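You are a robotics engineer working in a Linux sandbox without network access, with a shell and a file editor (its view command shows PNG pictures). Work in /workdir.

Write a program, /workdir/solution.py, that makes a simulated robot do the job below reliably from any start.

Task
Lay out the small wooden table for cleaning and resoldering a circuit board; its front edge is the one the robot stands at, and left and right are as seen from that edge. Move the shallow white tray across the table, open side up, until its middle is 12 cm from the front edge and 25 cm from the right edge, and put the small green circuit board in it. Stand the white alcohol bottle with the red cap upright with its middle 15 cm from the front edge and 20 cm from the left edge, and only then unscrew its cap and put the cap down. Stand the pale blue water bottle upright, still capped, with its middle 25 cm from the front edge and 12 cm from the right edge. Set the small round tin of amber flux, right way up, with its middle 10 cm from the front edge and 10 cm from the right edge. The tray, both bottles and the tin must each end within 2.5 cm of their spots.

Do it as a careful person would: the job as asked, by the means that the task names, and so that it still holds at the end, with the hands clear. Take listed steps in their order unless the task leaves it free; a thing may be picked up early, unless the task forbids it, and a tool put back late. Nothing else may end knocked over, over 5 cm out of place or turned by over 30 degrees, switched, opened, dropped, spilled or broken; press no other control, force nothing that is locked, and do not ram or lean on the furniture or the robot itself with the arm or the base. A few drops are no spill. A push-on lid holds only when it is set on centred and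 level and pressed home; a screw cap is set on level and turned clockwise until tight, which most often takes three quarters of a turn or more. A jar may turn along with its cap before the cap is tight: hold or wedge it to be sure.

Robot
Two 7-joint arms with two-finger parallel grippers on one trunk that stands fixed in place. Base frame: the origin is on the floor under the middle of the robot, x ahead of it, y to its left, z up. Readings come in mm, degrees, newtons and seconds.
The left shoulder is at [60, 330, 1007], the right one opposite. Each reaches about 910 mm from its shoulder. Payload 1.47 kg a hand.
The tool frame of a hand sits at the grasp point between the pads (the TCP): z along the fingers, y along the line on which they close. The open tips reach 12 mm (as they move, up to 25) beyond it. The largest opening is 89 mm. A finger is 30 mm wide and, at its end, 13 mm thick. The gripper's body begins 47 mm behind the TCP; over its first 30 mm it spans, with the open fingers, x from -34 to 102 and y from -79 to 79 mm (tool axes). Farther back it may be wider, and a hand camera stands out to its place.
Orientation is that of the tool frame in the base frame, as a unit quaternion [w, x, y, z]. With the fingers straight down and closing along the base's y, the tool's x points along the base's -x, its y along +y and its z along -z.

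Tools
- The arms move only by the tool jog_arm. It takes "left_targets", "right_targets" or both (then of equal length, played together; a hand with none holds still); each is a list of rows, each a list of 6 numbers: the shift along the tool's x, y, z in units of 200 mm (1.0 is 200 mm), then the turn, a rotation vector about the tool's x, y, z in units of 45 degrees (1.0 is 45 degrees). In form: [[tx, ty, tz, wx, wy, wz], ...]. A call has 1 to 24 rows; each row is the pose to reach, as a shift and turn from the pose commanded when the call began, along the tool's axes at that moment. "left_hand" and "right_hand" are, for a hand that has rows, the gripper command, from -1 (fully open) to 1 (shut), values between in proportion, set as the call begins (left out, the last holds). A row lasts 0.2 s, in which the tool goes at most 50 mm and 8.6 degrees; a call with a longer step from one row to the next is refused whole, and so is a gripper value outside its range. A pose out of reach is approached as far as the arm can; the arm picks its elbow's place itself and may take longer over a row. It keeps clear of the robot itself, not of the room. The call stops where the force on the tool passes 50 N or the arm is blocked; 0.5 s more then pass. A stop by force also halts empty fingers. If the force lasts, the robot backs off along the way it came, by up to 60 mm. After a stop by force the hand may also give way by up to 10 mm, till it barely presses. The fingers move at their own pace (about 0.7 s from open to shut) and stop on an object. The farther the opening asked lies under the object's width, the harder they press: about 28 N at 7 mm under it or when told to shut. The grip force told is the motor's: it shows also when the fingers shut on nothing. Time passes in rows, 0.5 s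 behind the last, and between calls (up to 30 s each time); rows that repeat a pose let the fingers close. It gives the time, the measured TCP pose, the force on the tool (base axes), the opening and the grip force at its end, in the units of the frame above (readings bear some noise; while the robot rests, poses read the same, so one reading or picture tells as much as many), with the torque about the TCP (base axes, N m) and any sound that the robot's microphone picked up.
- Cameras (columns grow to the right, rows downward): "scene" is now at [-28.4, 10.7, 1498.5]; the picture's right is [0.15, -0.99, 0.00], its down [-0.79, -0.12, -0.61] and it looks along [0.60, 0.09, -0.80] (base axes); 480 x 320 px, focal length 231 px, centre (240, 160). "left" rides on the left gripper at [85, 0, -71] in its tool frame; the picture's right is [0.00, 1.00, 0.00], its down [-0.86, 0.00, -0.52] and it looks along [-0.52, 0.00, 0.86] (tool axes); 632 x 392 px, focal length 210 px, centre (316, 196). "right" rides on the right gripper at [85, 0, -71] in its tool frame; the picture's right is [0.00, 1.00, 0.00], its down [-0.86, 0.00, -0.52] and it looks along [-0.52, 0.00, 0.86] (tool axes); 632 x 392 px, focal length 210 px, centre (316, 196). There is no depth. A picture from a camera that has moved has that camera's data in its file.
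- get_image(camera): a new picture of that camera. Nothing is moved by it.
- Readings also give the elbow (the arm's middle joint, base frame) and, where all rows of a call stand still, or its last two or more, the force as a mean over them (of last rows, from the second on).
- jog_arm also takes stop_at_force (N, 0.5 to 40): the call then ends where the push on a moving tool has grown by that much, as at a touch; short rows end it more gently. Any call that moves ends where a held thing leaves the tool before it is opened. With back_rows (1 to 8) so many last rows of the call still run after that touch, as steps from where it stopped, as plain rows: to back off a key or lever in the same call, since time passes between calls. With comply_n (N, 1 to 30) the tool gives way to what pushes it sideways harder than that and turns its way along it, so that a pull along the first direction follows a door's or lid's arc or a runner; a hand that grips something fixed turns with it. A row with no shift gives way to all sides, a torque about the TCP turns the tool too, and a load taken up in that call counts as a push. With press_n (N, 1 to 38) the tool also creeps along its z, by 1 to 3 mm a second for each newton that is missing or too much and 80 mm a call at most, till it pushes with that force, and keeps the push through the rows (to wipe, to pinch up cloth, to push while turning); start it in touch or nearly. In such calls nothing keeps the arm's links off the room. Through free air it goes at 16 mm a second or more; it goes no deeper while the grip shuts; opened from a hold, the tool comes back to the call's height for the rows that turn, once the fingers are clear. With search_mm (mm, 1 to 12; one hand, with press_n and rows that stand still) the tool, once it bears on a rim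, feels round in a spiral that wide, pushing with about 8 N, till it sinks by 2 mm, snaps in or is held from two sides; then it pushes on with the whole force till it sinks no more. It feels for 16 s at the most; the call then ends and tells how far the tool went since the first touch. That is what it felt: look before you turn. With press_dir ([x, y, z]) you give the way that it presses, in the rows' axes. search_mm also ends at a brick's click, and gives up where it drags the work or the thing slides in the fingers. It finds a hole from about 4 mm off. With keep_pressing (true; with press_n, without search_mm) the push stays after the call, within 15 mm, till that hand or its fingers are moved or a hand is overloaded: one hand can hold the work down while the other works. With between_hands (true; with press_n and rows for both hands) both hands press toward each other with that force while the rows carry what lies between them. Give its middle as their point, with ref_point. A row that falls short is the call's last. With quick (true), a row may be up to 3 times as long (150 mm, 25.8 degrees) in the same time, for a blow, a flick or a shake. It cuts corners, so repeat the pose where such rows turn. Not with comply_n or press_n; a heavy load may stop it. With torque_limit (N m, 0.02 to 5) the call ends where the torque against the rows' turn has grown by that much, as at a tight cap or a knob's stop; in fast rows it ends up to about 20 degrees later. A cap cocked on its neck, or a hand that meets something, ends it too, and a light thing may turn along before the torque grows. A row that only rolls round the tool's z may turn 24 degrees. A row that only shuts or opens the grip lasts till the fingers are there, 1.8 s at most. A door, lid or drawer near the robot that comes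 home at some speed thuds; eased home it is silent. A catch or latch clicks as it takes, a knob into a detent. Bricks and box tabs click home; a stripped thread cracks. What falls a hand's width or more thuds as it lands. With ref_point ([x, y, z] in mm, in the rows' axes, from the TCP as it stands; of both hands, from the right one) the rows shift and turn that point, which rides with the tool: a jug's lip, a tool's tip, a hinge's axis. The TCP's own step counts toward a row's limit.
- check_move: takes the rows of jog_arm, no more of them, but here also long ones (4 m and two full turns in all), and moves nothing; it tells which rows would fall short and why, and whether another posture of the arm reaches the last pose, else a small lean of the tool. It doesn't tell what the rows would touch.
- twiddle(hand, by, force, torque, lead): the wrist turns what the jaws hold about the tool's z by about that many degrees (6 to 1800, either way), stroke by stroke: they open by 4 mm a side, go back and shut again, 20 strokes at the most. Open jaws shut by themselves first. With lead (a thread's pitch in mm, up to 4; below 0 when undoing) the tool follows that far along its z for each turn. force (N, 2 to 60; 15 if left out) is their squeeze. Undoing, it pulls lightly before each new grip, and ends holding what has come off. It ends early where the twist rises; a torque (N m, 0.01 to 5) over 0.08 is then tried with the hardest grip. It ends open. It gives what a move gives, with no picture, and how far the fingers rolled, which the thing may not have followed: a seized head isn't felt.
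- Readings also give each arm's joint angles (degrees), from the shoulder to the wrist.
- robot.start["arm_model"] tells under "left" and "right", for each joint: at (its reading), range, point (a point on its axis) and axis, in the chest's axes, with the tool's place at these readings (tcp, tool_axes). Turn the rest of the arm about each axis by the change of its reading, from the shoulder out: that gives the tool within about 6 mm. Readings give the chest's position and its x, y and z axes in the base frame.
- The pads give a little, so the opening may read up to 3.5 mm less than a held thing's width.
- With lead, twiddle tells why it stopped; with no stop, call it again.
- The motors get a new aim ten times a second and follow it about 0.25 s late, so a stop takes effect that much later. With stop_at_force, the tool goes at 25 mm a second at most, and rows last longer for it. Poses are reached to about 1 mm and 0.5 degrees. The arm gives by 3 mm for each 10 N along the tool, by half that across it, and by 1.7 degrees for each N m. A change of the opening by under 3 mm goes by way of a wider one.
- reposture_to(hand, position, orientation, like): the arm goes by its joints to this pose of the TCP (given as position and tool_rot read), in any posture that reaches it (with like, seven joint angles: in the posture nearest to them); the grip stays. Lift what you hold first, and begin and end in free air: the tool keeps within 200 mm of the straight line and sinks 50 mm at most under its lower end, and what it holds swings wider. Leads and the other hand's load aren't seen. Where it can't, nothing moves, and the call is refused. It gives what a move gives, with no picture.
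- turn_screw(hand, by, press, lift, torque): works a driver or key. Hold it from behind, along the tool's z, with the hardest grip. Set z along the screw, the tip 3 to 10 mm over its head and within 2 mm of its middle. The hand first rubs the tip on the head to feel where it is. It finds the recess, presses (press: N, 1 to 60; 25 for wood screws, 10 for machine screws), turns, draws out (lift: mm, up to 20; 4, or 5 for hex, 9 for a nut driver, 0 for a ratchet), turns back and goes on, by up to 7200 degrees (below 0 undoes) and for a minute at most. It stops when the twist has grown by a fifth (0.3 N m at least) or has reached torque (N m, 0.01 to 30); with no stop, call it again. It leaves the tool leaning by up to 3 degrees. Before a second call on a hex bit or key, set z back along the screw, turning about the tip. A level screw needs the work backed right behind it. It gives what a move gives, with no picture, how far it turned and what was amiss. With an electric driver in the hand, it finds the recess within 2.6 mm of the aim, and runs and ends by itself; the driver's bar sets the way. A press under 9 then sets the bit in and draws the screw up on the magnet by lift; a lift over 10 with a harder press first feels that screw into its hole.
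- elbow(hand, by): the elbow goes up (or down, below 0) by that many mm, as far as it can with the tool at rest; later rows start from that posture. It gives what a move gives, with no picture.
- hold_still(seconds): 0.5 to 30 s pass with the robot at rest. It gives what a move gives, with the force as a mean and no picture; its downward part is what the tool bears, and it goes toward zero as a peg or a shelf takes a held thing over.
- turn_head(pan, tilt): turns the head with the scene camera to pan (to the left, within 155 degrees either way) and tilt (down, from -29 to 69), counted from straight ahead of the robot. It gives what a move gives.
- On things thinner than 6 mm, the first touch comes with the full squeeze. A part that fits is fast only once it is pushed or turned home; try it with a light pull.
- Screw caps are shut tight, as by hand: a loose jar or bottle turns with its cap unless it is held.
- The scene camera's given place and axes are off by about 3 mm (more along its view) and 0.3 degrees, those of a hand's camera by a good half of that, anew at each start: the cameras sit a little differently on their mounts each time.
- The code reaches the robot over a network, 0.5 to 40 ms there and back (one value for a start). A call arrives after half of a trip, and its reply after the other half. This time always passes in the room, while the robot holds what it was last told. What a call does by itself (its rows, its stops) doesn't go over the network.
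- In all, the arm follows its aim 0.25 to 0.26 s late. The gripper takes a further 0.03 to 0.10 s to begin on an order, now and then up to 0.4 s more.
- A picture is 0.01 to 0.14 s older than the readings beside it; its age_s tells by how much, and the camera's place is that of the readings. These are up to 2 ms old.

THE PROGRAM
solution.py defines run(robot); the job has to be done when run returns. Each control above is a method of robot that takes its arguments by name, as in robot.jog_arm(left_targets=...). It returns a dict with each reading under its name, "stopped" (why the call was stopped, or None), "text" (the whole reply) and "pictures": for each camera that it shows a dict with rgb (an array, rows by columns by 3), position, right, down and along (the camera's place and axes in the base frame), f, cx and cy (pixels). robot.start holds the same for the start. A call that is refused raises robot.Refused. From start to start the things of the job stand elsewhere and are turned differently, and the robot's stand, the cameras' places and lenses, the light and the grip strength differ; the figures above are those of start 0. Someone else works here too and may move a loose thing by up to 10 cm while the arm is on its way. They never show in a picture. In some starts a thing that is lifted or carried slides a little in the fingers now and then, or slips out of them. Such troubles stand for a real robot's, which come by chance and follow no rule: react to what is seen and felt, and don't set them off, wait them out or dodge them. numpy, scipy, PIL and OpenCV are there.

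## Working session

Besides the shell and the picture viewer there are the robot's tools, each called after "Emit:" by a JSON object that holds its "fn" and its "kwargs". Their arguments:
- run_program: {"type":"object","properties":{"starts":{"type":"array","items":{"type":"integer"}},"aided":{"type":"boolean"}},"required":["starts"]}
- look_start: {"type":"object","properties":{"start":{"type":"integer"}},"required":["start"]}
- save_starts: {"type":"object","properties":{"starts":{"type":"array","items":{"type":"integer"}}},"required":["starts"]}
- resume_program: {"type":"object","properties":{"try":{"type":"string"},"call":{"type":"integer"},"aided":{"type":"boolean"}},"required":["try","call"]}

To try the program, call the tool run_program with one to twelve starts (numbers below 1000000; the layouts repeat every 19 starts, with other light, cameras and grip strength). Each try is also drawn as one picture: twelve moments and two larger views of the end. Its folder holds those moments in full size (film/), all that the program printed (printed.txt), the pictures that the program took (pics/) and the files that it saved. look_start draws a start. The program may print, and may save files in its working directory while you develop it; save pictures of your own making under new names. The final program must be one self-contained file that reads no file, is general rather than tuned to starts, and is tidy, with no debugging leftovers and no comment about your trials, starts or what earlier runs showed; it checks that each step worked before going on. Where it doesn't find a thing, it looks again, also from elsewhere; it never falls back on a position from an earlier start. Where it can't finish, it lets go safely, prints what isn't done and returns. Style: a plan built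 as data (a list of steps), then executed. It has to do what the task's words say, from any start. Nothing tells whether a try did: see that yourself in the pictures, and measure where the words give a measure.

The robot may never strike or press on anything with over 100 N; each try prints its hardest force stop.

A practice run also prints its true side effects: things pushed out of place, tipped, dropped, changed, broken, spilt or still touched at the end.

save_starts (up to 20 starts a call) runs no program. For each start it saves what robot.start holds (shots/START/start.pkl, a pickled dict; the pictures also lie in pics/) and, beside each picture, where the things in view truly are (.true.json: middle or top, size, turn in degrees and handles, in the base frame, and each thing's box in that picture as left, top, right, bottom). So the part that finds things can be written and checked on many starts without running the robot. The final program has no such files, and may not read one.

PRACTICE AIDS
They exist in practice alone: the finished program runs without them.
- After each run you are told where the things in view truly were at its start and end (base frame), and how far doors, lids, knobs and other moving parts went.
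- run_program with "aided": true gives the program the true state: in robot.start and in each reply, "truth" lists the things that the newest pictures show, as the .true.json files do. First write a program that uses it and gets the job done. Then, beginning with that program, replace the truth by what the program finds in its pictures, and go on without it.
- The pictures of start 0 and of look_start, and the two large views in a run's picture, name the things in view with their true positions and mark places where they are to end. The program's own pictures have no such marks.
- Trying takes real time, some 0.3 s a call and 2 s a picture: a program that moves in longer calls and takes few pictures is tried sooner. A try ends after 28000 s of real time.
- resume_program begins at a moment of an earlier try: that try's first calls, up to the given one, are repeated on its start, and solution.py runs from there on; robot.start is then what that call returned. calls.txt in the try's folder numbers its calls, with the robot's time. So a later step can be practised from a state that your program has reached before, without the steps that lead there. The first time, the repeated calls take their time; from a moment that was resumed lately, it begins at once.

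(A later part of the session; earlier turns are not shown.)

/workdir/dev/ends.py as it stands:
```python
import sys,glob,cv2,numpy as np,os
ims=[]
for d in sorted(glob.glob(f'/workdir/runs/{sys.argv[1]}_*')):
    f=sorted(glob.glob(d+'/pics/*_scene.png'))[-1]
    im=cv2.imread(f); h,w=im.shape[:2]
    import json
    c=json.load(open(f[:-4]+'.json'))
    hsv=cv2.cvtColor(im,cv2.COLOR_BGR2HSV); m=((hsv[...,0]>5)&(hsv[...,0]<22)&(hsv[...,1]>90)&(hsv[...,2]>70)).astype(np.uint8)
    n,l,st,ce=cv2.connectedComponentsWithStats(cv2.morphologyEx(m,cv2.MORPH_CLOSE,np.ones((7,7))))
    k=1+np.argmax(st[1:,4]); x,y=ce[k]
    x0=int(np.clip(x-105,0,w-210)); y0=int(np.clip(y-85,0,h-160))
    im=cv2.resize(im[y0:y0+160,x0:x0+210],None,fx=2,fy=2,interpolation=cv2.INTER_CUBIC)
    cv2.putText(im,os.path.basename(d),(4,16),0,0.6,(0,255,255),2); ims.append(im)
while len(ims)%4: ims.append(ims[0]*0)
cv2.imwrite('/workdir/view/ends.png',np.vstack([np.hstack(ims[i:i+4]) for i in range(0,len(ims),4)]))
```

Emit:
{"fn": "run_program", "kwargs": {"starts": [58,61,64,74,72,59,60,62,63,65,66,67]}}

```text
start 58: the program ran to its end; ended at 264 s after 176 calls; force stops 0; side effects: none; picture: runs/030_start58/film.png
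truly, at the start (base frame, mm): parts tray middle [689.0, 116.0, 768.0], turned -45.0 degrees; side table top [665.0, -212.0, 760.0], turned -45.0 degrees; bare logic board middle [503.0, -119.0, 761.0], turned 28.0 degrees; alcohol bottle middle [521.0, 72.0, 846.0], turned 113.0 degrees; side table middle [693.0, 14.0, 380.0], turned -45.0 degrees; distilled water bottle middle [865.0, -190.0, 846.0], turned -21.0 degrees; flux tin middle [326.0, 21.0, 767.0], turned -83.0 degrees; lid middle [521.0, 72.0, 927.0], turned 113.0 degrees
truly, at the end (base frame, mm): parts tray middle [631.0, -146.0, 768.0], turned -45.0 degrees; side table top [665.0, -212.0, 760.0], turned -45.0 degrees; bare logic board middle [631.0, -148.0, 765.0], turned -44.0 degrees; alcohol bottle middle [515.0, 14.0, 846.0], turned 113.0 degrees; side table middle [693.0, 14.0, 380.0], turned -45.0 degrees; distilled water bottle middle [816.0, -150.0, 846.0], turned -6.0 degrees; flux tin middle [725.0, -267.0, 767.0], turned -129.0 degrees
the table is laid out

start 61: the program ran to its end; ended at 266 s after 176 calls; force stops 0; side effects: none; picture: runs/030_start61/film.png
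truly, at the start (base frame, mm): parts tray middle [656.0, 69.0, 768.0], turned -45.0 degrees; side table top [665.0, -212.0, 760.0], turned -45.0 degrees; bare logic board middle [490.0, -91.0, 761.0], turned 39.0 degrees; alcohol bottle middle [515.0, 163.0, 846.0], turned 87.0 degrees; side table middle [693.0, 14.0, 380.0], turned -45.0 degrees; distilled water bottle middle [902.0, -119.0, 846.0], turned -24.0 degrees; flux tin middle [416.0, 66.0, 767.0], turned 56.0 degrees; lid middle [515.0, 163.0, 927.0], turned 87.0 degrees
truly, at the end (base frame, mm): parts tray middle [631.0, -145.0, 768.0], turned -45.0 degrees; side table top [665.0, -212.0, 760.0], turned -45.0 degrees; bare logic board middle [630.0, -147.0, 765.0], turned 133.0 degrees; alcohol bottle middle [514.0, 10.0, 846.0], turned 73.0 degrees; side table middle [693.0, 14.0, 380.0], turned -45.0 degrees; distilled water bottle middle [813.0, -142.0, 846.0], turned -24.0 degrees; flux tin middle [720.0, -266.0, 767.0], turned 26.0 degrees
the table is laid out

start 64: the program ran to its end; ended at 327 s after 235 calls; force stops 0; side effects: none; picture: runs/030_start64/film.png
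truly, at the start (base frame, mm): parts tray middle [599.0, 18.0, 768.0], turned -45.0 degrees; side table top [665.0, -212.0, 760.0], turned -45.0 degrees; bare logic board middle [446.0, -92.0, 761.0], turned -29.0 degrees; alcohol bottle middle [510.0, -27.0, 846.0], turned -37.0 degrees; side table middle [693.0, 14.0, 380.0], turned -45.0 degrees; distilled water bottle middle [845.0, -167.0, 846.0], turned 152.0 degrees; flux tin middle [405.0, 93.0, 767.0], turned 110.0 degrees; lid middle [510.0, -27.0, 927.0], turned -37.0 degrees
truly, at the end (base frame, mm): parts tray middle [627.0, -150.0, 768.0], turned -45.0 degrees; side table top [665.0, -212.0, 760.0], turned -45.0 degrees; bare logic board middle [626.0, -153.0, 765.0], turned 46.0 degrees; alcohol bottle middle [515.0, 6.0, 846.0], turned -39.0 degrees; side table middle [693.0, 14.0, 380.0], turned -45.0 degrees; distilled water bottle middle [810.0, -147.0, 846.0], turned 152.0 degrees; flux tin middle [718.0, -267.0, 767.0], turned 77.0 degrees
set the tray on its spot: there is no room to take the tray
put the board in the tray: the right arm was stopped in row 7 (right hand): the held thing left the tool; the commanded pose is now the measured one
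the table is laid out

start 74: the program ran to its end; ended at 303 s after 216 calls; force stops 0; side effects: none; picture: runs/030_start74/film.png
truly, at the start (base frame, mm): parts tray middle [605.0, -72.0, 768.0], turned -45.0 degrees; side table top [665.0, -212.0, 760.0], turned -45.0 degrees; bare logic board middle [512.0, -130.0, 761.0], turned -45.0 degrees; alcohol bottle middle [526.0, 111.0, 846.0], turned -45.0 degrees; side table middle [693.0, 14.0, 380.0], turned -45.0 degrees; distilled water bottle middle [891.0, -70.0, 846.0], turned -57.0 degrees; flux tin middle [409.0, 52.0, 767.0], turned -135.0 degrees; lid middle [526.0, 111.0, 927.0], turned -45.0 degrees
truly, at the end (base frame, mm): parts tray middle [627.0, -148.0, 768.0], turned -45.0 degrees; side table top [665.0, -212.0, 760.0], turned -45.0 degrees; bare logic board middle [627.0, -148.0, 765.0], turned -46.0 degrees; alcohol bottle middle [514.0, 7.0, 846.0], turned -46.0 degrees; side table middle [693.0, 14.0, 380.0], turned -45.0 degrees; distilled water bottle middle [810.0, -148.0, 846.0], turned -59.0 degrees; flux tin middle [719.0, -267.0, 767.0], turned -166.0 degrees
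set the water bottle on its spot: the right arm was stopped in row 2 (right hand): the held thing left the tool; the commanded pose is now the measured one
set the tin on its spot: the right arm was stopped in row 10 (right hand): the held thing left the tool; the commanded pose is now the measured one
the table is laid out

start 72: the program ran to its end; ended at 279 s after 171 calls; force stops 0; side effects: none; picture: runs/030_start72/film.png
truly, at the start (base frame, mm): parts tray middle [623.0, -385.0, 768.0], turned -90.0 degrees; side table top [320.0, -570.0, 760.0], turned -90.0 degrees; bare logic board middle [306.0, -394.0, 761.0], turned 12.0 degrees; alcohol bottle middle [529.0, -258.0, 846.0], turned -167.0 degrees; side table middle [500.0, -430.0, 380.0], turned -90.0 degrees; distilled water bottle middle [593.0, -708.0, 846.0], turned 22.0 degrees; flux tin middle [517.0, -176.0, 767.0], turned -100.0 degrees; lid middle [529.0, -258.0, 927.0], turned -167.0 degrees; lid middle [593.0, -708.0, 927.0], turned 22.0 degrees
truly, at the end (base frame, mm): parts tray middle [338.0, -502.0, 768.0], turned -90.0 degrees; side table top [320.0, -570.0, 760.0], turned -90.0 degrees; bare logic board middle [338.0, -502.0, 765.0], turned 90.0 degrees; alcohol bottle middle [366.0, -308.0, 846.0], turned 176.0 degrees; side table middle [500.0, -430.0, 380.0], turned -90.0 degrees; distilled water bottle middle [472.0, -628.0, 846.0], turned 21.0 degrees; flux tin middle [321.0, -648.0, 767.0], turned -159.0 degrees; lid middle [472.0, -628.0, 927.0], turned 21.0 degrees
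the table is laid out

start 59: the program ran to its end; ended at 261 s after 172 calls; force stops 0; side effects: none; picture: runs/030_start59/film.png
truly, at the start (base frame, mm): parts tray middle [500.0, 52.0, 768.0], turned -45.0 degrees; side table top [629.0, -177.0, 760.0], turned -45.0 degrees; bare logic board middle [417.0, -50.0, 761.0], turned -32.0 degrees; alcohol bottle middle [473.0, 224.0, 846.0], turned 178.0 degrees; side table middle [658.0, 50.0, 380.0], turned -45.0 degrees; distilled water bottle middle [639.0, 186.0, 846.0], turned -38.0 degrees; flux tin middle [379.0, 93.0, 767.0], turned 61.0 degrees; lid middle [473.0, 224.0, 927.0], turned 178.0 degrees; lid middle [639.0, 186.0, 927.0], turned -38.0 degrees
truly, at the end (base frame, mm): parts tray middle [592.0, -113.0, 768.0], turned -45.0 degrees; side table top [629.0, -177.0, 760.0], turned -45.0 degrees; bare logic board middle [590.0, -113.0, 765.0], turned -45.0 degrees; alcohol bottle middle [480.0, 48.0, 846.0], turned 164.0 degrees; side table middle [658.0, 50.0, 380.0], turned -45.0 degrees; distilled water bottle middle [776.0, -113.0, 846.0], turned -68.0 degrees; flux tin middle [686.0, -233.0, 767.0], turned 46.0 degrees
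the table is laid out

start 60: the program ran to its end; ended at 249 s after 172 calls; force stops 0; side effects: none; picture: runs/030_start60/film.png
truly, at the start (base frame, mm): parts tray middle [506.0, 92.0, 768.0], turned -45.0 degrees; side table top [665.0, -141.0, 760.0], turned -45.0 degrees; bare logic board middle [421.0, 30.0, 761.0], turned 137.0 degrees; alcohol bottle middle [469.0, 211.0, 846.0], turned -133.0 degrees; side table middle [693.0, 85.0, 380.0], turned -45.0 degrees; distilled water bottle middle [776.0, -43.0, 846.0], turned -130.0 degrees; flux tin middle [375.0, 132.0, 767.0], turned -70.0 degrees; lid middle [469.0, 211.0, 927.0], turned -133.0 degrees
truly, at the end (base frame, mm): parts tray middle [626.0, -77.0, 768.0], turned -46.0 degrees; side table top [665.0, -141.0, 760.0], turned -45.0 degrees; bare logic board middle [626.0, -78.0, 765.0], turned 134.0 degrees; alcohol bottle middle [512.0, 80.0, 846.0], turned -147.0 degrees; side table middle [693.0, 85.0, 380.0], turned -45.0 degrees; distilled water bottle middle [809.0, -78.0, 846.0], turned -130.0 degrees; flux tin middle [719.0, -197.0, 767.0], turned -115.0 degrees
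the table is laid out

start 62: the program ran to its end; ended at 288 s after 191 calls; force stops 0; side effects: none; picture: runs/030_start62/film.png
truly, at the start (base frame, mm): parts tray middle [520.0, 11.0, 768.0], turned -45.0 degrees; side table top [629.0, -177.0, 760.0], turned -45.0 degrees; bare logic board middle [482.0, -80.0, 761.0], turned -158.0 degrees; alcohol bottle middle [562.0, 229.0, 846.0], turned -161.0 degrees; side table middle [658.0, 50.0, 380.0], turned -45.0 degrees; distilled water bottle middle [749.0, 70.0, 846.0], turned -44.0 degrees; flux tin middle [425.0, 196.0, 767.0], turned 49.0 degrees; lid middle [562.0, 229.0, 927.0], turned -161.0 degrees; lid middle [749.0, 70.0, 927.0], turned -44.0 degrees
truly, at the end (base frame, mm): parts tray middle [595.0, -115.0, 768.0], turned -46.0 degrees; side table top [629.0, -177.0, 760.0], turned -45.0 degrees; bare logic board middle [596.0, -117.0, 765.0], turned 134.0 degrees; alcohol bottle middle [480.0, 43.0, 846.0], turned -175.0 degrees; side table middle [658.0, 50.0, 380.0], turned -45.0 degrees; distilled water bottle middle [778.0, -112.0, 846.0], turned -61.0 degrees; flux tin middle [687.0, -233.0, 767.0], turned 0.0 degrees
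set the tray on its spot: the right arm was stopped in row 7 (right hand): the held thing left the tool; the commanded pose is now the measured one
the table is laid out

start 63: the program ran to its end; ended at 259 s after 173 calls; force stops 0; side effects: none; picture: runs/030_start63/film.png
truly, at the start (base frame, mm): parts tray middle [490.0, -13.0, 768.0], turned -45.0 degrees; side table top [629.0, -177.0, 760.0], turned -45.0 degrees; bare logic board middle [468.0, -86.0, 761.0], turned -45.0 degrees; alcohol bottle middle [424.0, 107.0, 846.0], turned -10.0 degrees; side table middle [658.0, 50.0, 380.0], turned -45.0 degrees; distilled water bottle middle [805.0, -85.0, 846.0], turned -147.0 degrees; flux tin middle [347.0, 49.0, 767.0], turned -131.0 degrees; lid middle [424.0, 107.0, 927.0], turned -10.0 degrees
truly, at the end (base frame, mm): parts tray middle [591.0, -113.0, 768.0], turned -45.0 degrees; side table top [629.0, -177.0, 760.0], turned -45.0 degrees; bare logic board middle [592.0, -114.0, 765.0], turned -45.0 degrees; alcohol bottle middle [477.0, 42.0, 846.0], turned -10.0 degrees; side table middle [658.0, 50.0, 380.0], turned -45.0 degrees; distilled water bottle middle [778.0, -118.0, 846.0], turned -147.0 degrees; flux tin middle [686.0, -231.0, 767.0], turned -160.0 degrees
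the table is laid out

start 65: the program ran to its end; ended at 243 s after 171 calls; force stops 0; side effects: none; picture: runs/030_start65/film.png
truly, at the start (base frame, mm): parts tray middle [492.0, -27.0, 768.0], turned -45.0 degrees; side table top [629.0, -177.0, 760.0], turned -45.0 degrees; bare logic board middle [462.0, -80.0, 761.0], turned -45.0 degrees; alcohol bottle middle [504.0, 155.0, 846.0], turned 91.0 degrees; side table middle [658.0, 50.0, 380.0], turned -45.0 degrees; distilled water bottle middle [844.0, -69.0, 846.0], turned 109.0 degrees; flux tin middle [371.0, 15.0, 767.0], turned -40.0 degrees; lid middle [504.0, 155.0, 927.0], turned 91.0 degrees
truly, at the end (base frame, mm): parts tray middle [593.0, -114.0, 768.0], turned -45.0 degrees; side table top [629.0, -177.0, 760.0], turned -45.0 degrees; bare logic board middle [595.0, -116.0, 765.0], turned -46.0 degrees; alcohol bottle middle [483.0, 42.0, 846.0], turned 76.0 degrees; side table middle [658.0, 50.0, 380.0], turned -45.0 degrees; distilled water bottle middle [778.0, -115.0, 846.0], turned 110.0 degrees; flux tin middle [684.0, -233.0, 767.0], turned -85.0 degrees
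the table is laid out

start 66: the program ran to its end; ended at 892 s after 415 calls; force stops 0; side effects: none; picture: runs/030_start66/film.png
truly, at the start (base frame, mm): parts tray middle [471.0, 75.0, 768.0], turned -45.0 degrees; side table top [629.0, -106.0, 760.0], turned -45.0 degrees; bare logic board middle [394.0, 25.0, 761.0], turned -152.0 degrees; alcohol bottle middle [522.0, 319.0, 846.0], turned -136.0 degrees; side table middle [658.0, 120.0, 380.0], turned -45.0 degrees; distilled water bottle middle [789.0, 145.0, 846.0], turned -19.0 degrees; flux tin middle [431.0, 218.0, 767.0], turned -46.0 degrees; lid middle [522.0, 319.0, 927.0], turned -136.0 degrees
truly, at the end (base frame, mm): parts tray middle [595.0, -43.0, 768.0], turned -45.0 degrees; side table top [629.0, -106.0, 760.0], turned -45.0 degrees; bare logic board middle [597.0, -43.0, 765.0], turned -135.0 degrees; alcohol bottle middle [474.0, 102.0, 846.0], turned -137.0 degrees; side table middle [658.0, 120.0, 380.0], turned -45.0 degrees; distilled water bottle middle [779.0, -44.0, 846.0], turned -33.0 degrees; flux tin middle [686.0, -163.0, 767.0], turned -83.0 degrees
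unscrew the cap of the alcohol bottle and put it down: there is no room for the cap
unscrew the cap of the alcohol bottle and put it down: there is no room for the cap
unscrew the cap of the alcohol bottle and put it down: there is no room for the cap
unscrew the cap of the alcohol bottle and put it down: the cap did not come off
set the tin on its spot: the right arm was stopped in row 10 (right hand): the held thing left the tool; the commanded pose is now the measured one
set the tin on its spot: the tin slipped out of the fingers
the table is laid out

start 67: the program ran to its end; ended at 265 s after 174 calls; force stops 0; side effects: none; picture: runs/030_start67/film.png
truly, at the start (base frame, mm): parts tray middle [535.0, 107.0, 768.0], turned -45.0 degrees; side table top [629.0, -177.0, 760.0], turned -45.0 degrees; bare logic board middle [404.0, -67.0, 761.0], turned -42.0 degrees; alcohol bottle middle [489.0, 240.0, 846.0], turned -130.0 degrees; side table middle [658.0, 49.0, 380.0], turned -45.0 degrees; distilled water bottle middle [791.0, 18.0, 846.0], turned 128.0 degrees; flux tin middle [410.0, 180.0, 767.0], turned -69.0 degrees; lid middle [489.0, 240.0, 927.0], turned -130.0 degrees
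truly, at the end (base frame, mm): parts tray middle [595.0, -113.0, 768.0], turned -45.0 degrees; side table top [629.0, -177.0, 760.0], turned -45.0 degrees; bare logic board middle [594.0, -111.0, 765.0], turned -46.0 degrees; alcohol bottle middle [482.0, 43.0, 846.0], turned -145.0 degrees; side table middle [658.0, 49.0, 380.0], turned -45.0 degrees; distilled water bottle middle [776.0, -111.0, 846.0], turned 113.0 degrees; flux tin middle [684.0, -231.0, 767.0], turned -115.0 degrees
the table is laid out
```

```bash
cd /workdir; python3 dev/ends.py 030; grep -n "" runs/030_start66/trace.txt | sed -n '/UNSCREW/,$p' | cut -c1-230 | head -150
```

```text
64:UNSCREW alcohol bottle left turn30 w69 lean85 shift0 right turn345 w35 lean0 shift0 cpu 40.7
65:   111.9 reposture L [223.5 100.  274.9  54.8  36.7] J[45, -6, 4, 120, -42, 65, 72] w54.9 g0.0 F[-0.6, -0.4, 0.1] dq=8.8 
66:   113.9 reposture L [185.4  89.2 269.   74.7  84.8] J[66, 1, 2, 135, -81, 92, 136] w54.9 g0.2 F[0.5, 0.2, -0.1] dq=18.0 
67:   115.0 jog_arm   L [185.3  89.3 269.   74.7  84.8] J[66, 1, 2, 135, -81, 92, 136] w88.8 g0.1 F[0.5, 0.2, 0.6] {'left_hand': -1.0} 
68:   look#16 rsl | tra [392, 121] d2= | boa [392, 128] d6 | tin [93, 189] d6 | alc [202, 149] d2 | wat [398, 392] d3= | cap - | clutter 3 cpu 0.3
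69:   118.2 jog_arm   L [185.5  90.4  81.8  74.8  85.4] J[65, 31, 2, 130, -82, 89, 162] w88.8 g0.0 F[1.1, 0.3, 0.1]  
70:   look#17 sl | tra [392, 121] d2= | boa [397, 125] d4 | tin - | alc [202, 149] d2= | wat [398, 392] d3= | cap - | clutter 3 cpu 0.4
71:   119.9 jog_arm   L [189.3 101.1  81.9  74.7  84.7] J[64, 30, 2, 131, -84, 88, 161] w88.8 g0.1 F[0.1, 0.3, -0.7]  
72:   look#18 sl | tra [392, 121] d2= | boa [396, 125] d4 | tin - | alc [202, 149] d2= | wat [398, 392] d3= | cap - | clutter 3 cpu 0.3
73:   123.4 jog_arm   L [202.7 148.2  77.3  74.8  85.4] J[60, 31, -2, 130, -90, 84, 162] w88.8 g0.1 F[-0.3, 0.0, 0.2] {'stop_at_force': 3} 
74:   124.7 jog_arm   L [202.5 148.2  76.9  74.9  85.3] J[60, 31, -2, 130, -90, 84, 162] w69.1 g27.5 F[-0.2, 0.6, 0.2] {'left_hand': -0.28} 
75:   128.1 reposture R [201.5 149.1 244.7  29.7  -0.1] J[45, 28, 2, 74, -1, 79, 62] w53.4 g0.0 F[-0.4, 0.1, 0.3] dq=2.0 
76:   129.3 jog_arm   R [201.5 149.1 244.8  29.7  -0.1] J[45, 28, 2, 74, -1, 79, 62] w55.2 g0.1 F[-1.0, 0.6, 0.1] {'right_hand': -0.24} 
77:   look#19 lsr | tra [392, 121] d2= | boa [397, 125] d4 | tin [91, 189] d7 | alc [202, 148] d2 | wat [398, 392] d3= | cap - | clutter 3 cpu 0.5
78:   131.8 jog_arm   R [202.7 148.2 244.8  29.7   0.1] J[45, 27, 2, 75, -1, 78, 62] w55.2 g0.1 F[-0.4, -0.9, 0.6]  
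79:   look#20 sr | tra [392, 121] d2= | boa [397, 125] d4= | tin [91, 190] d6 | alc [202, 148] d2 | wat - | cap - | clutter 3 cpu 0.3
80:   133.7 jog_arm   R [201.5 147.5 205.5  29.8  -0.1] J[45, 27, 2, 80, -1, 72, 62] w55.2 g0.1 F[0.6, -0.7, 0.3]  
81:   look#21 sr | tra [392, 121] d2= | boa [397, 125] d4= | tin [89, 191] d3 | alc [202, 148] d2 | wat - | cap - | clutter 3 cpu 0.2
82:   136.1 jog_arm   R [201.7 149.1 185.3  29.8  -0.1] J[45, 28, 2, 82, -1, 70, 62] w55.2 g0.1 F[-0.4, -0.1, 0.9] {'stop_at_force': 3} 
83:   154.9 twiddle   R [204.2 149.  186.7 159.    0.4] J[29, 29, 23, 83, -12, 70, -61] w51.5 g0.0 F[-1.3, -0.2, -0.5] {'force': 30} fingers rolled: -130.0 | strokes: 3
84:   159.3 jog_arm   R [201.5 149.4 186.9  30.   -0.1] J[44, 28, 3, 82, -1, 69, 62] w51.5 g0.0 F[0.8, -0.4, 0.7]  
85:   169.8 twiddle   R [203.7 149.  187.9 159.8  -0.2] J[28, 30, 24, 82, -13, 71, -62] w51.5 g0.1 F[-0.3, -0.4, 0.1] {'force': 30} fingers rolled: -130.0 | strokes: 2
86:   174.1 jog_arm   R [200.8 149.9 188.5  29.6  -0. ] J[43, 28, 4, 82, -2, 70, 62] w51.5 g0.2 F[-0.1, 0.6, 0.1]  
87:   182.1 twiddle   R [203.1 149.2 194.1 159.5  -0.1] J[28, 30, 25, 82, -13, 71, -61] w34.9 g28.2 F[-0.1, -0.2, -0.5] {'force': 30} fingers rolled: -130.0 | strokes: 2 | stopped: it has come off its thread and is still held
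88:   183.6 jog_arm   R [202.5 150.5 219.1 159.5  -0.1] J[28, 30, 25, 78, -13, 75, -61] w34.9 g27.8 F[0.4, -0.1, -0.7] {'stop_at_force': 6} 
89:   188.0 jog_arm   R [203.2 149.7 188.6 159.7  -0.1] J[10, 39, 53, 80, -31, 76, -51] w34.9 g28.1 F[0.1, -0.5, 1.4] {'stop_at_force': 3} stopped in row 2 (right hand): the force on the tool changed by as much as was asked; the c
90:   188.9 jog_arm   R [203.1 149.6 188.5 159.7  -0.3] J[10, 39, 53, 80, -31, 76, -51] w54.7 g0.0 F[0.4, -0.2, -0.2] {'right_hand': -0.24} 
91:   190.0 jog_arm   R [201.7 150.1 247.2 159.7  -0.1] J[12, 38, 53, 72, -30, 85, -53] w54.7 g0.2 F[-0.1, -0.1, 0.1]  
92:   192.3 reposture R [ 507.6 -310.   399.7   71.4   35.3] J[-37, -44, -1, 132, 32, 78, -68] w54.7 g0.0 F[0.0, 0.5, 0.3] dq=1.4 
93:   193.2 jog_arm   L [202.1 148.1  76.9  74.8  85.3] J[60, 31, -2, 130, -90, 84, 162] w88.3 g0.0 F[-1.1, -0.8, 0.0] {'left_hand': -1.0} 
94:   195.6 jog_arm   L [185.9  89.6 270.4  74.8  85.3] J[64, 1, 4, 135, -81, 92, 137] w88.3 g0.0 F[-0.6, 0.0, 1.1]  
95:unscrew the cap of the alcohol bottle and put it down: there is no room for the cap
96:SURVEY {'tray'} cpu 50.1
97:   200.3 reposture L [-196.3  335.6  400.1   35.3   34.9] J[-53, -43, -2, 131, 30, 77, -68] w88.3 g0.1 F[0.5, 0.3, -0.2] dq=2.9 
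98:   203.2 reposture R [300.9 135.1 380.1  81.7  34.8] J[30, -1, 7, 104, 0, 42, 0] w54.7 g0.0 F[0.2, -0.9, -0.3] dq=7.0 
99:   look#22 slr | tra [392, 121] d2= | boa [395, 123] d4 | tin [89, 191] d4 | alc [202, 148] d2= | wat [398, 392] d3 | cap - | clutter 3 cpu 0.5
100:UNSCREW alcohol bottle left turn30 w69 lean85 shift0 right turn345 w35 lean0 shift0 cpu 52.0
101:   207.9 reposture R [ 507.8 -309.9  399.8   71.9   35. ] J[-37, -43, -1, 131, 31, 78, -68] w54.7 g0.1 F[0.0, 0.0, 0.3] dq=1.7 
102:   210.6 reposture L [-75.4 274.3 237.2  65.3  -3.3] J[15, -21, -9, 133, -25, 84, 35] w88.3 g0.1 F[-0.4, 0.0, 0.4] dq=0.4 
103:   213.3 reposture L [185.7  87.8 269.1  74.6  84.9] J[61, 1, 8, 135, -81, 92, 137] w88.3 g0.1 F[0.0, -0.5, 0.8] dq=23.6 
104:   214.0 jog_arm   L [185.5  88.4 269.   74.7  84.8] J[61, 1, 8, 135, -81, 92, 136] w88.3 g0.1 F[-0.3, -0.4, 0.2] {'left_hand': -1.0} 
105:   look#23 rsl | tra [392, 121] d2= | boa [392, 127] d6 | tin [93, 188] d6 | alc [204, 150] d2 | wat [398, 392] d3= | cap - | clutter 3 cpu 0.2
106:   216.8 jog_arm   L [188.2  90.1  82.   75.   85.2] J[60, 31, 7, 130, -83, 91, 161] w88.3 g0.1 F[0.3, 0.4, -0.1]  
107:   look#24 sl | tra [392, 121] d2= | boa [397, 125] d4 | tin [93, 188] d6= | alc [204, 150] d2= | wat [398, 392] d3= | cap - | clutter 3 cpu 0.3
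108:   218.3 jog_arm   L [191.7 105.1  81.5  74.9  85.1] J[59, 31, 6, 130, -85, 90, 161] w88.3 g0.0 F[0.2, -0.1, 0.4]  
109:   look#25 sl | tra [392, 121] d2= | boa [397, 125] d4 | tin [93, 188] d6= | alc [204, 150] d2= | wat [398, 392] d3= | cap - | clutter 3 cpu 0.2
110:   221.6 jog_arm   L [203.4 148.2  78.   74.7  84.6] J[55, 31, 3, 130, -91, 86, 161] w88.3 g0.1 F[-0.2, -0.4, 0.3] {'stop_at_force': 3} 
111:   222.9 jog_arm   L [203.2 148.2  78.1  74.7  84.8] J[55, 31, 3, 130, -91, 86, 161] w69.1 g27.9 F[-0.6, 0.3, 0.2] {'left_hand': -0.28} 
112:   226.2 reposture R [201.3 149.  244.1  29.7  -0.2] J[44, 27, 2, 74, -1, 79, 62] w54.7 g0.1 F[-0.3, -0.4, -0.3] dq=2.5 
113:   226.9 jog_arm   R [201.6 148.4 244.7  29.7  -0.2] J[44, 27, 2, 74, -1, 78, 62] w54.7 g0.0 F[-0.1, 0.3, 0.4] {'right_hand': -0.24} 
114:   look#26 lsr | tra [392, 121] d2= | boa [397, 125] d4 | tin [92, 189] d6 | alc [202, 147] d2 | wat [398, 392] d3= | cap - | clutter 3 cpu 0.4
115:   228.9 jog_arm   R [201.7 147.2 244.3  29.7   0.2] J[45, 27, 2, 75, -1, 78, 62] w54.7 g0.1 F[-0.2, -0.7, 0.0]  
116:   look#27 sr | tra [392, 121] d2= | boa [397, 125] d4= | tin [85, 192] d5 | alc [201, 147] d2 | wat - | cap - | clutter 3 cpu 0.2
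117:   230.6 jog_arm   R [201.3 147.  207.5  29.7   0.2] J[44, 27, 2, 81, -2, 72, 62] w54.7 g0.1 F[0.4, -0.1, -0.4]  
118:   look#28 sr | tra [392, 121] d2= | boa [397, 125] d4= | tin [88, 192] d3 | alc [201, 147] d2 | wat - | cap - | clutter 3 cpu 0.1
119:   232.7 jog_arm   R [200.2 145.5 184.3  29.7  -0.1] J[44, 27, 3, 84, -1, 68, 62] w54.7 g0.1 F[-0.7, -1.3, -0.2] {'stop_at_force': 3} 
120:   264.4 twiddle   R [204.3 147.7 186.1  39.2  -0.4] J[42, 28, 5, 83, -2, 69, 53] w52.1 g0.1 F[-0.2, 0.1, -0.9] {'force': 30} fingers rolled: -102.0 | strokes: 4 | stopped: it turns too hard, or the strokes slip, at about 1.15
121:   265.3 jog_arm   R [199.9 146.  186.2  30.   -0.2] J[44, 28, 4, 83, -2, 69, 62] w52.1 g0.2 F[0.2, -0.5, -1.0]  
122:   277.7 twiddle   R [200.8 145.5 186.4  39.   -0.1] J[42, 28, 5, 83, -3, 70, 54] w52.1 g0.1 F[0.3, 0.5, -0.1] {'force': 30} fingers rolled: -7.0 | strokes: 2 | stopped: it turns too hard, or the strokes slip, at about 1.04 N 
123:   278.6 jog_arm   R [199.1 145.1 185.6  29.7  -0.3] J[43, 27, 4, 84, -2, 69, 63] w52.1 g0.0 F[0.5, 0.7, -0.2]  
124:   290.9 twiddle   R [200.7 145.8 185.9  37.   -0.2] J[42, 28, 5, 83, -3, 70, 56] w52.1 g0.1 F[0.8, -0.5, 0.1] {'force': 30} fingers rolled: -7.0 | strokes: 2 | stopped: it turns too hard, or the strokes slip, at about 1.07 N 
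125:   291.8 jog_arm   R [200.9 145.9 185.8  29.7  -0.1] J[43, 28, 4, 83, -2, 69, 63] w52.1 g0.1 F[0.2, 0.2, 0.2]  
126:   304.0 twiddle   R [201.2 144.9 185.8  35.7   0.1] J[42, 27, 5, 84, -3, 69, 57] w52.1 g0.1 F[0.0, -0.5, -0.1] {'force': 40} fingers rolled: -7.0 | strokes: 2 | stopped: it turns too hard, or the strokes slip, at about 1.03 N
127:   304.7 jog_arm   R [200.5 146.3 185.9  29.8  -0.3] J[43, 28, 4, 83, -2, 69, 62] w52.1 g0.0 F[0.9, 0.4, 0.3]  
128:   316.6 twiddle   R [210.  142.1 187.1 158.2   0.1] J[27, 28, 25, 85, -12, 70, -60] w51.6 g0.1 F[-0.3, -0.1, 0.4] {'force': 50} fingers rolled: -130.0 | strokes: 2
129:   320.9 jog_arm   R [200.5 146.  187.1  30.   -0.2] J[42, 27, 5, 84, -2, 69, 63] w51.6 g0.1 F[0.3, 0.2, 0.1]  
130:   331.7 twiddle   R [204.4 145.  187.8 159.    0.1] J[27, 29, 26, 84, -13, 70, -60] w51.6 g0.0 F[-0.3, 0.6, 0.0] {'force': 60} fingers rolled: -130.0 | strokes: 2
131:   336.0 jog_arm   R [200.  144.6 188.6  29.4  -0.1] J[42, 27, 6, 84, -2, 69, 63] w51.6 g0.1 F[0.4, -0.5, 0.6]  
132:   344.0 twiddle   R [203.4 145.4 194.3 159.3   0. ] J[27, 29, 26, 83, -13, 71, -60] w34.8 g27.6 F[0.7, 0.1, 0.5] {'force': 60} fingers rolled: -130.0 | strokes: 2 | stopped: it has come off its thread and is still held
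133:   345.5 jog_arm   R [202.1 145.8 219.7 159.3   0. ] J[27, 29, 26, 79, -13, 75, -61] w34.8 g27.4 F[0.0, -0.2, -0.2] {'stop_at_force': 6} 
134:   350.8 jog_arm   R [202.2 145.6 197.  159.3  -0.1] J[3, 45, 67, 80, -42, 81, -45] w34.8 g28.4 F[-0.3, 0.1, 1.6] {'stop_at_force': 3} stopped in row 2 (right hand): the force on the tool changed by as much as was asked; the c
135:   351.7 jog_arm   R [202.2 145.6 196.9 159.3  -0.1] J[3, 45, 67, 80, -42, 81, -45] w54.9 g0.2 F[-0.6, 0.4, -1.2] {'right_hand': -0.24} 
136:   352.8 jog_arm   R [203.7 145.6 256.5 159.3  -0.1] J[6, 43, 67, 71, -39, 89, -48] w54.9 g0.0 F[0.3, -0.4, 0.2]  
137:   355.2 reposture R [ 507.4 -310.1  400.4   71.4   35. ] J[-37, -44, -1, 131, 31, 78, -68] w54.9 g0.1 F[0.1, -0.1, 0.9] dq=1.6 
138:   356.3 jog_arm   L [202.8 146.7  77.4  76.2  85.1] J[55, 32, 3, 129, -89, 87, 161] w88.4 g0.0 F[0.2, -0.1, -0.4] {'left_hand': -1.0} 
139:   358.9 jog_arm   L [189.3  88.3 268.1  76.2  85. ] J[59, 3, 9, 133, -80, 93, 137] w88.4 g0.1 F[0.5, -0.9, -0.9]  
140:unscrew the cap of the alcohol bottle and put it down: there is no room for the cap
141:SURVEY {'tray'} cpu 60.3
142:   363.6 reposture L [-195.7  335.7  400.5   35.3   35.2] J[-54, -43, -2, 131, 31, 78, -68] w88.4 g0.1 F[-0.2, -0.9, 0.3] dq=2.4 
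143:   366.5 reposture R [299.3 135.8 379.8  81.6  34.9] J[26, -1, 11, 105, 0, 42, 0] w54.9 g0.1 F[0.1, -0.4, 0.1] dq=11.0 
144:   look#29 slr | tra [392, 121] d2= | boa [396, 123] d4 | tin [90, 192] d4 | alc [201, 147] d2= | wat [398, 392] d3 | cap - | clutter 3 cpu 0.5
145:UNSCREW alcohol bottle left turn30 w69 lean85 shift0 right turn345 w35 lean0 shift0 cpu 62.2
146:   371.2 reposture R [ 507.9 -309.1  400.4   71.9   35. ] J[-37, -43, -1, 131, 31, 78, -68] w54.9 g0.1 F[0.2, 0.4, 0.4] dq=1.6 
147:   374.1 reposture L [-72.  263.1 248.2  70.7   3.4] J[14, -22, -2, 134, -28, 87, 43] w88.4 g0.1 F[-0.4, -0.2, -0.8] dq=2.5 
148:   376.7 reposture L [184.5  86.1 268.3  74.9  84.9] J[66, 2, 3, 135, -80, 92, 137] w88.4 g0.0 F[-0.1, 0.4, 0.5] dq=18.7 
149:   377.4 jog_arm   L [184.4  86.4 268.5  74.9  84.9] J[66, 1, 3, 135, -80, 92, 137] w88.4 g0.1 F[0.6, 0.6, 0.0] {'left_hand': -1.0} 
150:   look#30 rsl | tra [392, 121] d2= | boa [392, 127] d6 | tin [92, 188] d5 | alc [205, 145] d2 | wat [398, 392] d3= | cap - | clutter 3 cpu 0.2
151:   380.3 jog_arm   L [187.8  87.5  82.7  74.6  85.1] J[64, 31, 3, 130, -82, 89, 161] w88.4 g0.1 F[0.3, 0.3, -0.2]  
152:   look#31 sl | tra [392, 121] d2= | boa [396, 125] d4 | tin [92, 188] d5= | alc [205, 145] d2= | wat [398, 392] d3= | cap - | clutter 3 cpu 0.3
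153:   381.9 jog_arm   L [191.6  99.5  81.2  75.   85. ] J[63, 31, 2, 130, -84, 88, 161] w88.4 g0.1 F[0.2, 0.0, 0.2]  
154:   look#32 sl | tra [392, 121] d2= | boa [397, 125] d4 | tin [92, 188] d5= | alc [205, 145] d2= | wat [398, 392] d3= | cap - | clutter 3 cpu 0.3
155:   385.1 jog_arm   L [204.7 142.5  78.7  74.9  85.1] J[60, 31, -1, 130, -89, 85, 161] w88.4 g0.1 F[-0.1, 0.0, 0.7] {'stop_at_force': 3} 
156:   386.2 jog_arm   L [204.6 142.8  78.7  74.5  85.1] J[60, 31, -1, 130, -90, 84, 161] w65.9 g22.2 F[1.5, 0.9, -0.4] {'left_hand': -0.28} 
157:   389.6 reposture R [200.6 147.6 245.   29.8   0.1] J[45, 27, 2, 75, -1, 78, 62] w54.9 g0.2 F[-0.1, 0.4, 0.1] dq=2.5 
158:   390.3 jog_arm   R [201.  147.5 245.1  29.8   0.1] J[45, 27, 2, 75, -1, 78, 62] w54.9 g0.1 F[1.4, 0.6, 0.1] {'right_hand': -0.24} 
159:   look#33 lsr | tra [392, 121] d2= | boa [397, 125] d4 | tin [92, 189] d6 | alc [204, 142] d2 | wat [398, 392] d3= | cap - | clutter 3 cpu 0.4
160:   392.6 jog_arm   R [203.5 141.2 243.8  29.8   0.1] J[44, 25, 2, 77, -1, 77, 62] w54.9 g0.0 F[1.0, -0.5, 1.2]  
161:   look#34 sr | tra [392, 121] d2= | boa [397, 125] d4= | tin [91, 189] d5 | alc [203, 142] d2 | wat - | cap - | clutter 3 cpu 0.3
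162:   394.5 jog_arm   R [203.  141.5 207.3  29.6  -0.2] J[44, 26, 3, 83, -1, 72, 62] w54.9 g0.0 F[0.2, -0.4, 0.3]  
163:   look#35 sr | tra [392, 121] d2= | boa [397, 125] d4= | tin [87, 192] d3 | alc [202, 141] d2 | wat - | cap - | clutter 3 cpu 0.2
164:   396.7 jog_arm   R [204.1 140.9 183.8  29.6  -0.2] J[44, 26, 3, 86, -1, 68, 62] w54.9 g0.0 F[-0.2, 0.9, -0.3] {'stop_at_force': 3} 
165:   409.0 twiddle   R [203.6 142.5 183.9  36.9   0.1] J[43, 26, 4, 86, -2, 68, 55] w51.4 g0.0 F[0.3, -0.6, 0.2] {'force': 30} fingers rolled: -7.0 | strokes: 2 | stopped: it turns too hard, or the strokes slip, at about 1.17 N 
166:   409.9 jog_arm   R [203.6 141.4 184.1  29.6  -0.3] J[44, 26, 3, 86, -1, 68, 62] w51.4 g0.1 F[0.1, 0.2, -0.2]  
167:   422.2 twiddle   R [203.7 142.4 184.   36.6  -0.4] J[43, 26, 4, 85, -1, 68, 55] w51.4 g0.0 F[-0.6, -0.1, 0.5] {'force': 30} fingers rolled: -7.0 | strokes: 2 | stopped: it turns too hard, or the strokes slip, at about 1.16 N
168:   423.1 jog_arm   R [204.3 141.1 184.   29.7  -0.1] J[44, 26, 3, 86, -1, 68, 62] w51.4 g0.1 F[-0.5, -0.3, 1.2]  
169:   435.4 twiddle   R [204.1 141.5 184.2  36.8  -0.4] J[42, 26, 4, 86, -1, 68, 55] w51.4 g0.1 F[-0.5, 0.1, 0.4] {'force': 30} fingers rolled: -6.0 | strokes: 2 | stopped: it turns too hard, or the strokes slip, at about 1.15 N 
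170:   436.3 jog_arm   R [203.7 141.4 185.6  29.6  -0. ] J[44, 26, 3, 85, -2, 68, 62] w51.4 g0.1 F[-0.7, 0.4, 0.3]  
171:   448.8 twiddle   R [203.7 141.6 186.   42.3   0.3] J[42, 26, 5, 86, -2, 68, 50] w51.4 g0.1 F[0.1, -0.2, 0.4] {'force': 40} fingers rolled: -14.0 | strokes: 2 | stopped: it turns too hard, or the strokes slip, at about 1.14 N
172:   449.8 jog_arm   R [202.4 140.7 186.1  29.6  -0.4] J[43, 26, 4, 85, -1, 69, 62] w51.4 g0.0 F[1.3, -0.6, 0.5]  
173:   461.3 twiddle   R [206.2 139.9 187.5 158.6   0.3] J[27, 28, 24, 86, -11, 69, -61] w52.0 g0.0 F[-1.3, 0.5, 1.2] {'force': 50} fingers rolled: -130.0 | strokes: 2
174:   465.7 jog_arm   R [205.  139.8 187.1  29.5   0. ] J[43, 26, 4, 86, -2, 68, 63] w52.0 g0.1 F[-0.5, 0.5, -0.3]  
175:   477.4 twiddle   R [204.  141.6 188.8 158.2   0.1] J[27, 28, 25, 85, -12, 69, -60] w52.0 g0.0 F[0.1, -0.1, -0.4] {'force': 60} fingers rolled: -130.0 | strokes: 2
176:   481.7 jog_arm   R [204.8 140.  188.6  29.5  -0.3] J[42, 26, 5, 86, -2, 68, 62] w52.0 g0.2 F[0.2, 0.6, 0.1]  
177:   493.5 twiddle   R [200.3 141.8 190.2 158.3   0. ] J[27, 28, 25, 85, -13, 70, -60] w52.0 g0.0 F[0.4, 0.0, 0.1] {'force': 60} fingers rolled: -130.0 | strokes: 2
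178:   497.8 jog_arm   R [203.9 141.  189.9  29.7  -0.5] J[42, 26, 6, 85, -2, 69, 63] w52.0 g0.2 F[-0.3, -0.7, -0.8]  
179:   505.8 twiddle   R [207.9 139.4 196.7 159.9   0.1] J[26, 28, 26, 84, -12, 72, -62] w35.1 g27.8 F[-0.4, -0.4, 0.4] {'force': 60} fingers rolled: -130.0 | strokes: 2 | stopped: it has come off its thread and is still held
180:   507.3 jog_arm   R [208.7 139.9 221.6 159.9  -0.1] J[26, 27, 26, 81, -12, 75, -62] w35.1 g27.7 F[-0.3, -0.4, 0.4] {'stop_at_force': 6} 
181:   512.1 jog_arm   R [208.5 141.2 199.1 159.8  -0.1] J[-1, 49, 73, 81, -46, 84, -44] w35.1 g27.9 F[-0.5, -0.1, 0.7] {'stop_at_force': 3} stopped in row 2 (right hand): the force on the tool changed by as much as was asked; the
182:   513.2 jog_arm   R [209.6 140.8 199.  159.8  -0.1] J[-1, 49, 74, 81, -46, 84, -44] w55.1 g0.1 F[-0.7, 0.8, -0.5] {'right_hand': -0.24} 
183:   514.3 jog_arm   R [209.9 141.3 258.2 159.9   0.1] J[2, 46, 74, 73, -43, 91, -47] w55.1 g0.0 F[0.3, -0.4, -0.7]  
184:   516.8 reposture R [ 507.8 -309.6  399.8   71.7   35.1] J[-37, -44, -2, 131, 31, 78, -68] w55.1 g0.0 F[-0.3, 0.1, -0.3] dq=1.9 
185:   517.9 jog_arm   L [205.1 141.4  78.8  76.9  85.1] J[60, 32, -1, 128, -87, 86, 159] w88.4 g0.1 F[-0.6, -0.9, -0.8] {'left_hand': -1.0} 
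186:   520.5 jog_arm   L [191.7  82.9 269.8  76.9  85. ] J[64, 4, 5, 131, -79, 94, 136] w88.4 g0.0 F[-0.8, 0.8, 0.2]  
187:unscrew the cap of the alcohol bottle and put it down: there is no room for the cap
188:SURVEY {'tray'} cpu 70.7
189:   525.2 reposture L [-195.8  335.   399.8   35.5   34.9] J[-54, -44, -2, 131, 31, 78, -67] w88.4 g0.0 F[-0.2, -0.2, -0.6] dq=2.4 
190:   528.1 reposture R [299.8 135.5 379.7  81.9  35. ] J[25, -1, 11, 105, 1, 42, -1] w55.1 g0.1 F[-0.5, 0.4, 1.0] dq=11.7 
191:   look#36 slr | tra [392, 121] d2= | boa [395, 123] d4 | tin [89, 191] d4 | alc [202, 141] d2= | wat [398, 392] d3 | cap - | clutter 3 cpu 0.5
192:UNSCREW alcohol bottle right turn0 w69 lean85 shift0 left turn270 w35 lean0 shift0 cpu 72.5
193:   534.0 reposture R [158.5  97.2 268.6  44.7  85.1] J[117, 12, -46, 126, -93, 67, 136] w55.1 g0.1 F[0.1, 0.0, -0.4] dq=3.7 
194:   535.5 jog_arm   R [158.5  97.2 268.6  44.7  85.1] J[117, 12, -46, 126, -93, 67, 136] w88.6 g0.1 F[0.6, -1.0, -0.1] {'right_hand': -1.0} 
195:   look#37 lsr | tra [392, 121] d2= | boa [395, 123] d4= | tin [90, 191] d5 | alc [206, 142] d2 | wat [398, 392] d3= | cap - | clutter 3 cpu 0.5
196:   538.8 jog_arm   R [161.1  99.5  82.1  44.7  85.2] J[108, 43, -38, 121, -89, 58, 159] w88.6 g0.0 F[-0.2, -0.6, -0.5]  
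197:   look#38 sr | tra [392, 121] d2= | boa [398, 124] d5 | tin [90, 191] d5= | alc [206, 142] d2= | wat [398, 392] d3= | cap - | clutter 3 cpu 0.3
198:   540.5 jog_arm   R [171.8 108.1  82.6  44.8  84.5] J[107, 43, -38, 120, -91, 57, 159] w88.6 g0.2 F[0.3, -0.2, -0.4]  
199:   look#39 sr | tra [392, 121] d2= | boa [398, 124] d4 | tin [90, 191] d5= | alc [206, 142] d2= | wat [398, 392] d3= | cap - | clutter 3 cpu 0.2
200:   543.8 jog_arm   R [204.9 141.1  77.2  44.8  85.1] J[101, 47, -39, 116, -95, 53, 161] w88.6 g0.2 F[0.2, 0.3, -0.4] {'stop_at_force': 3} 
201:   544.9 jog_arm   R [204.6 141.2  77.2  44.8  85.2] J[101, 47, -39, 116, -95, 53, 160] w66.4 g25.4 F[0.0, 0.6, -0.1] {'right_hand': -0.28} 
202:   547.4 reposture L [202.4 141.2 244.2 -45.1  -0.1] J[19, -1, 9, 111, 0, 69, -61] w88.4 g0.1 F[0.3, 0.1, -1.2] dq=9.3 
203:   548.5 jog_arm   L [202.2 141.3 244.2 -45.1  -0.1] J[19, -1, 9, 111, 0, 69, -61] w55.6 g0.0 F[0.3, 0.8, -0.2] {'left_hand': -0.24} 
204:   look#40 rsl | tra [392, 121] d2= | boa [395, 127] d6 | tin [90, 191] d5= | alc [206, 143] d2 | wat - | cap - | clutter 3 cpu 0.3
205:   550.4 jog_arm   L [206.  142.3 244.3 -45.5  -0.1] J[19, 0, 9, 111, 0, 69, -62] w55.6 g0.0 F[-0.2, 0.0, -0.3]  
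206:   look#41 sl | tra [392, 121] d2= | boa [395, 127] d7 | tin [90, 191] d5= | alc [206, 143] d2 | wat - | cap - | clutter 3 cpu 0.2
207:   552.1 jog_arm   L [206.5 143.3 208.3 -45.1  -0.1] J[19, 2, 9, 115, 0, 63, -61] w55.6 g0.1 F[0.0, -0.4, 0.3]  
208:   look#42 sl | tra [392, 121] d2= | boa [395, 128] d8 | tin [90, 191] d5= | alc [206, 142] d2 | wat - | cap - | clutter 3 cpu 0.3
209:   554.5 jog_arm   L [206.1 142.3 184.4 -45.1   0. ] J[19, 3, 10, 118, -1, 60, -61] w55.6 g0.0 F[0.4, 0.1, 0.1] {'stop_at_force': 3} 
210:   566.6 twiddle   L [205.1 142.5 184.1 -36.7   0.1] J[19, 2, 10, 118, 0, 59, -52] w51.8 g0.0 F[0.3, -0.4, -0.4] {'force': 30} fingers rolled: -6.0 | strokes: 2 | stopped: it turns too hard, or the strokes slip, at about 1.34 
211:   567.5 jog_arm   L [206.8 142.6 185.1 -45.2   0.1] J[19, 3, 10, 118, 0, 59, -61] w51.8 g0.1 F[0.3, 0.9, 0.8]  
212:   585.5 twiddle   L [205.7 144.  186.5  83.8   0.3] J[21, 2, 8, 118, -1, 60, 68] w51.8 g0.1 F[0.0, 0.0, 0.9] {'force': 30} fingers rolled: -130.0 | strokes: 3
213:   589.8 jog_arm   L [206.4 141.5 186.3 -45.2   0. ] J[18, 3, 11, 117, 0, 60, -61] w51.8 g0.0 F[-0.2, 0.4, 0.1]  
```

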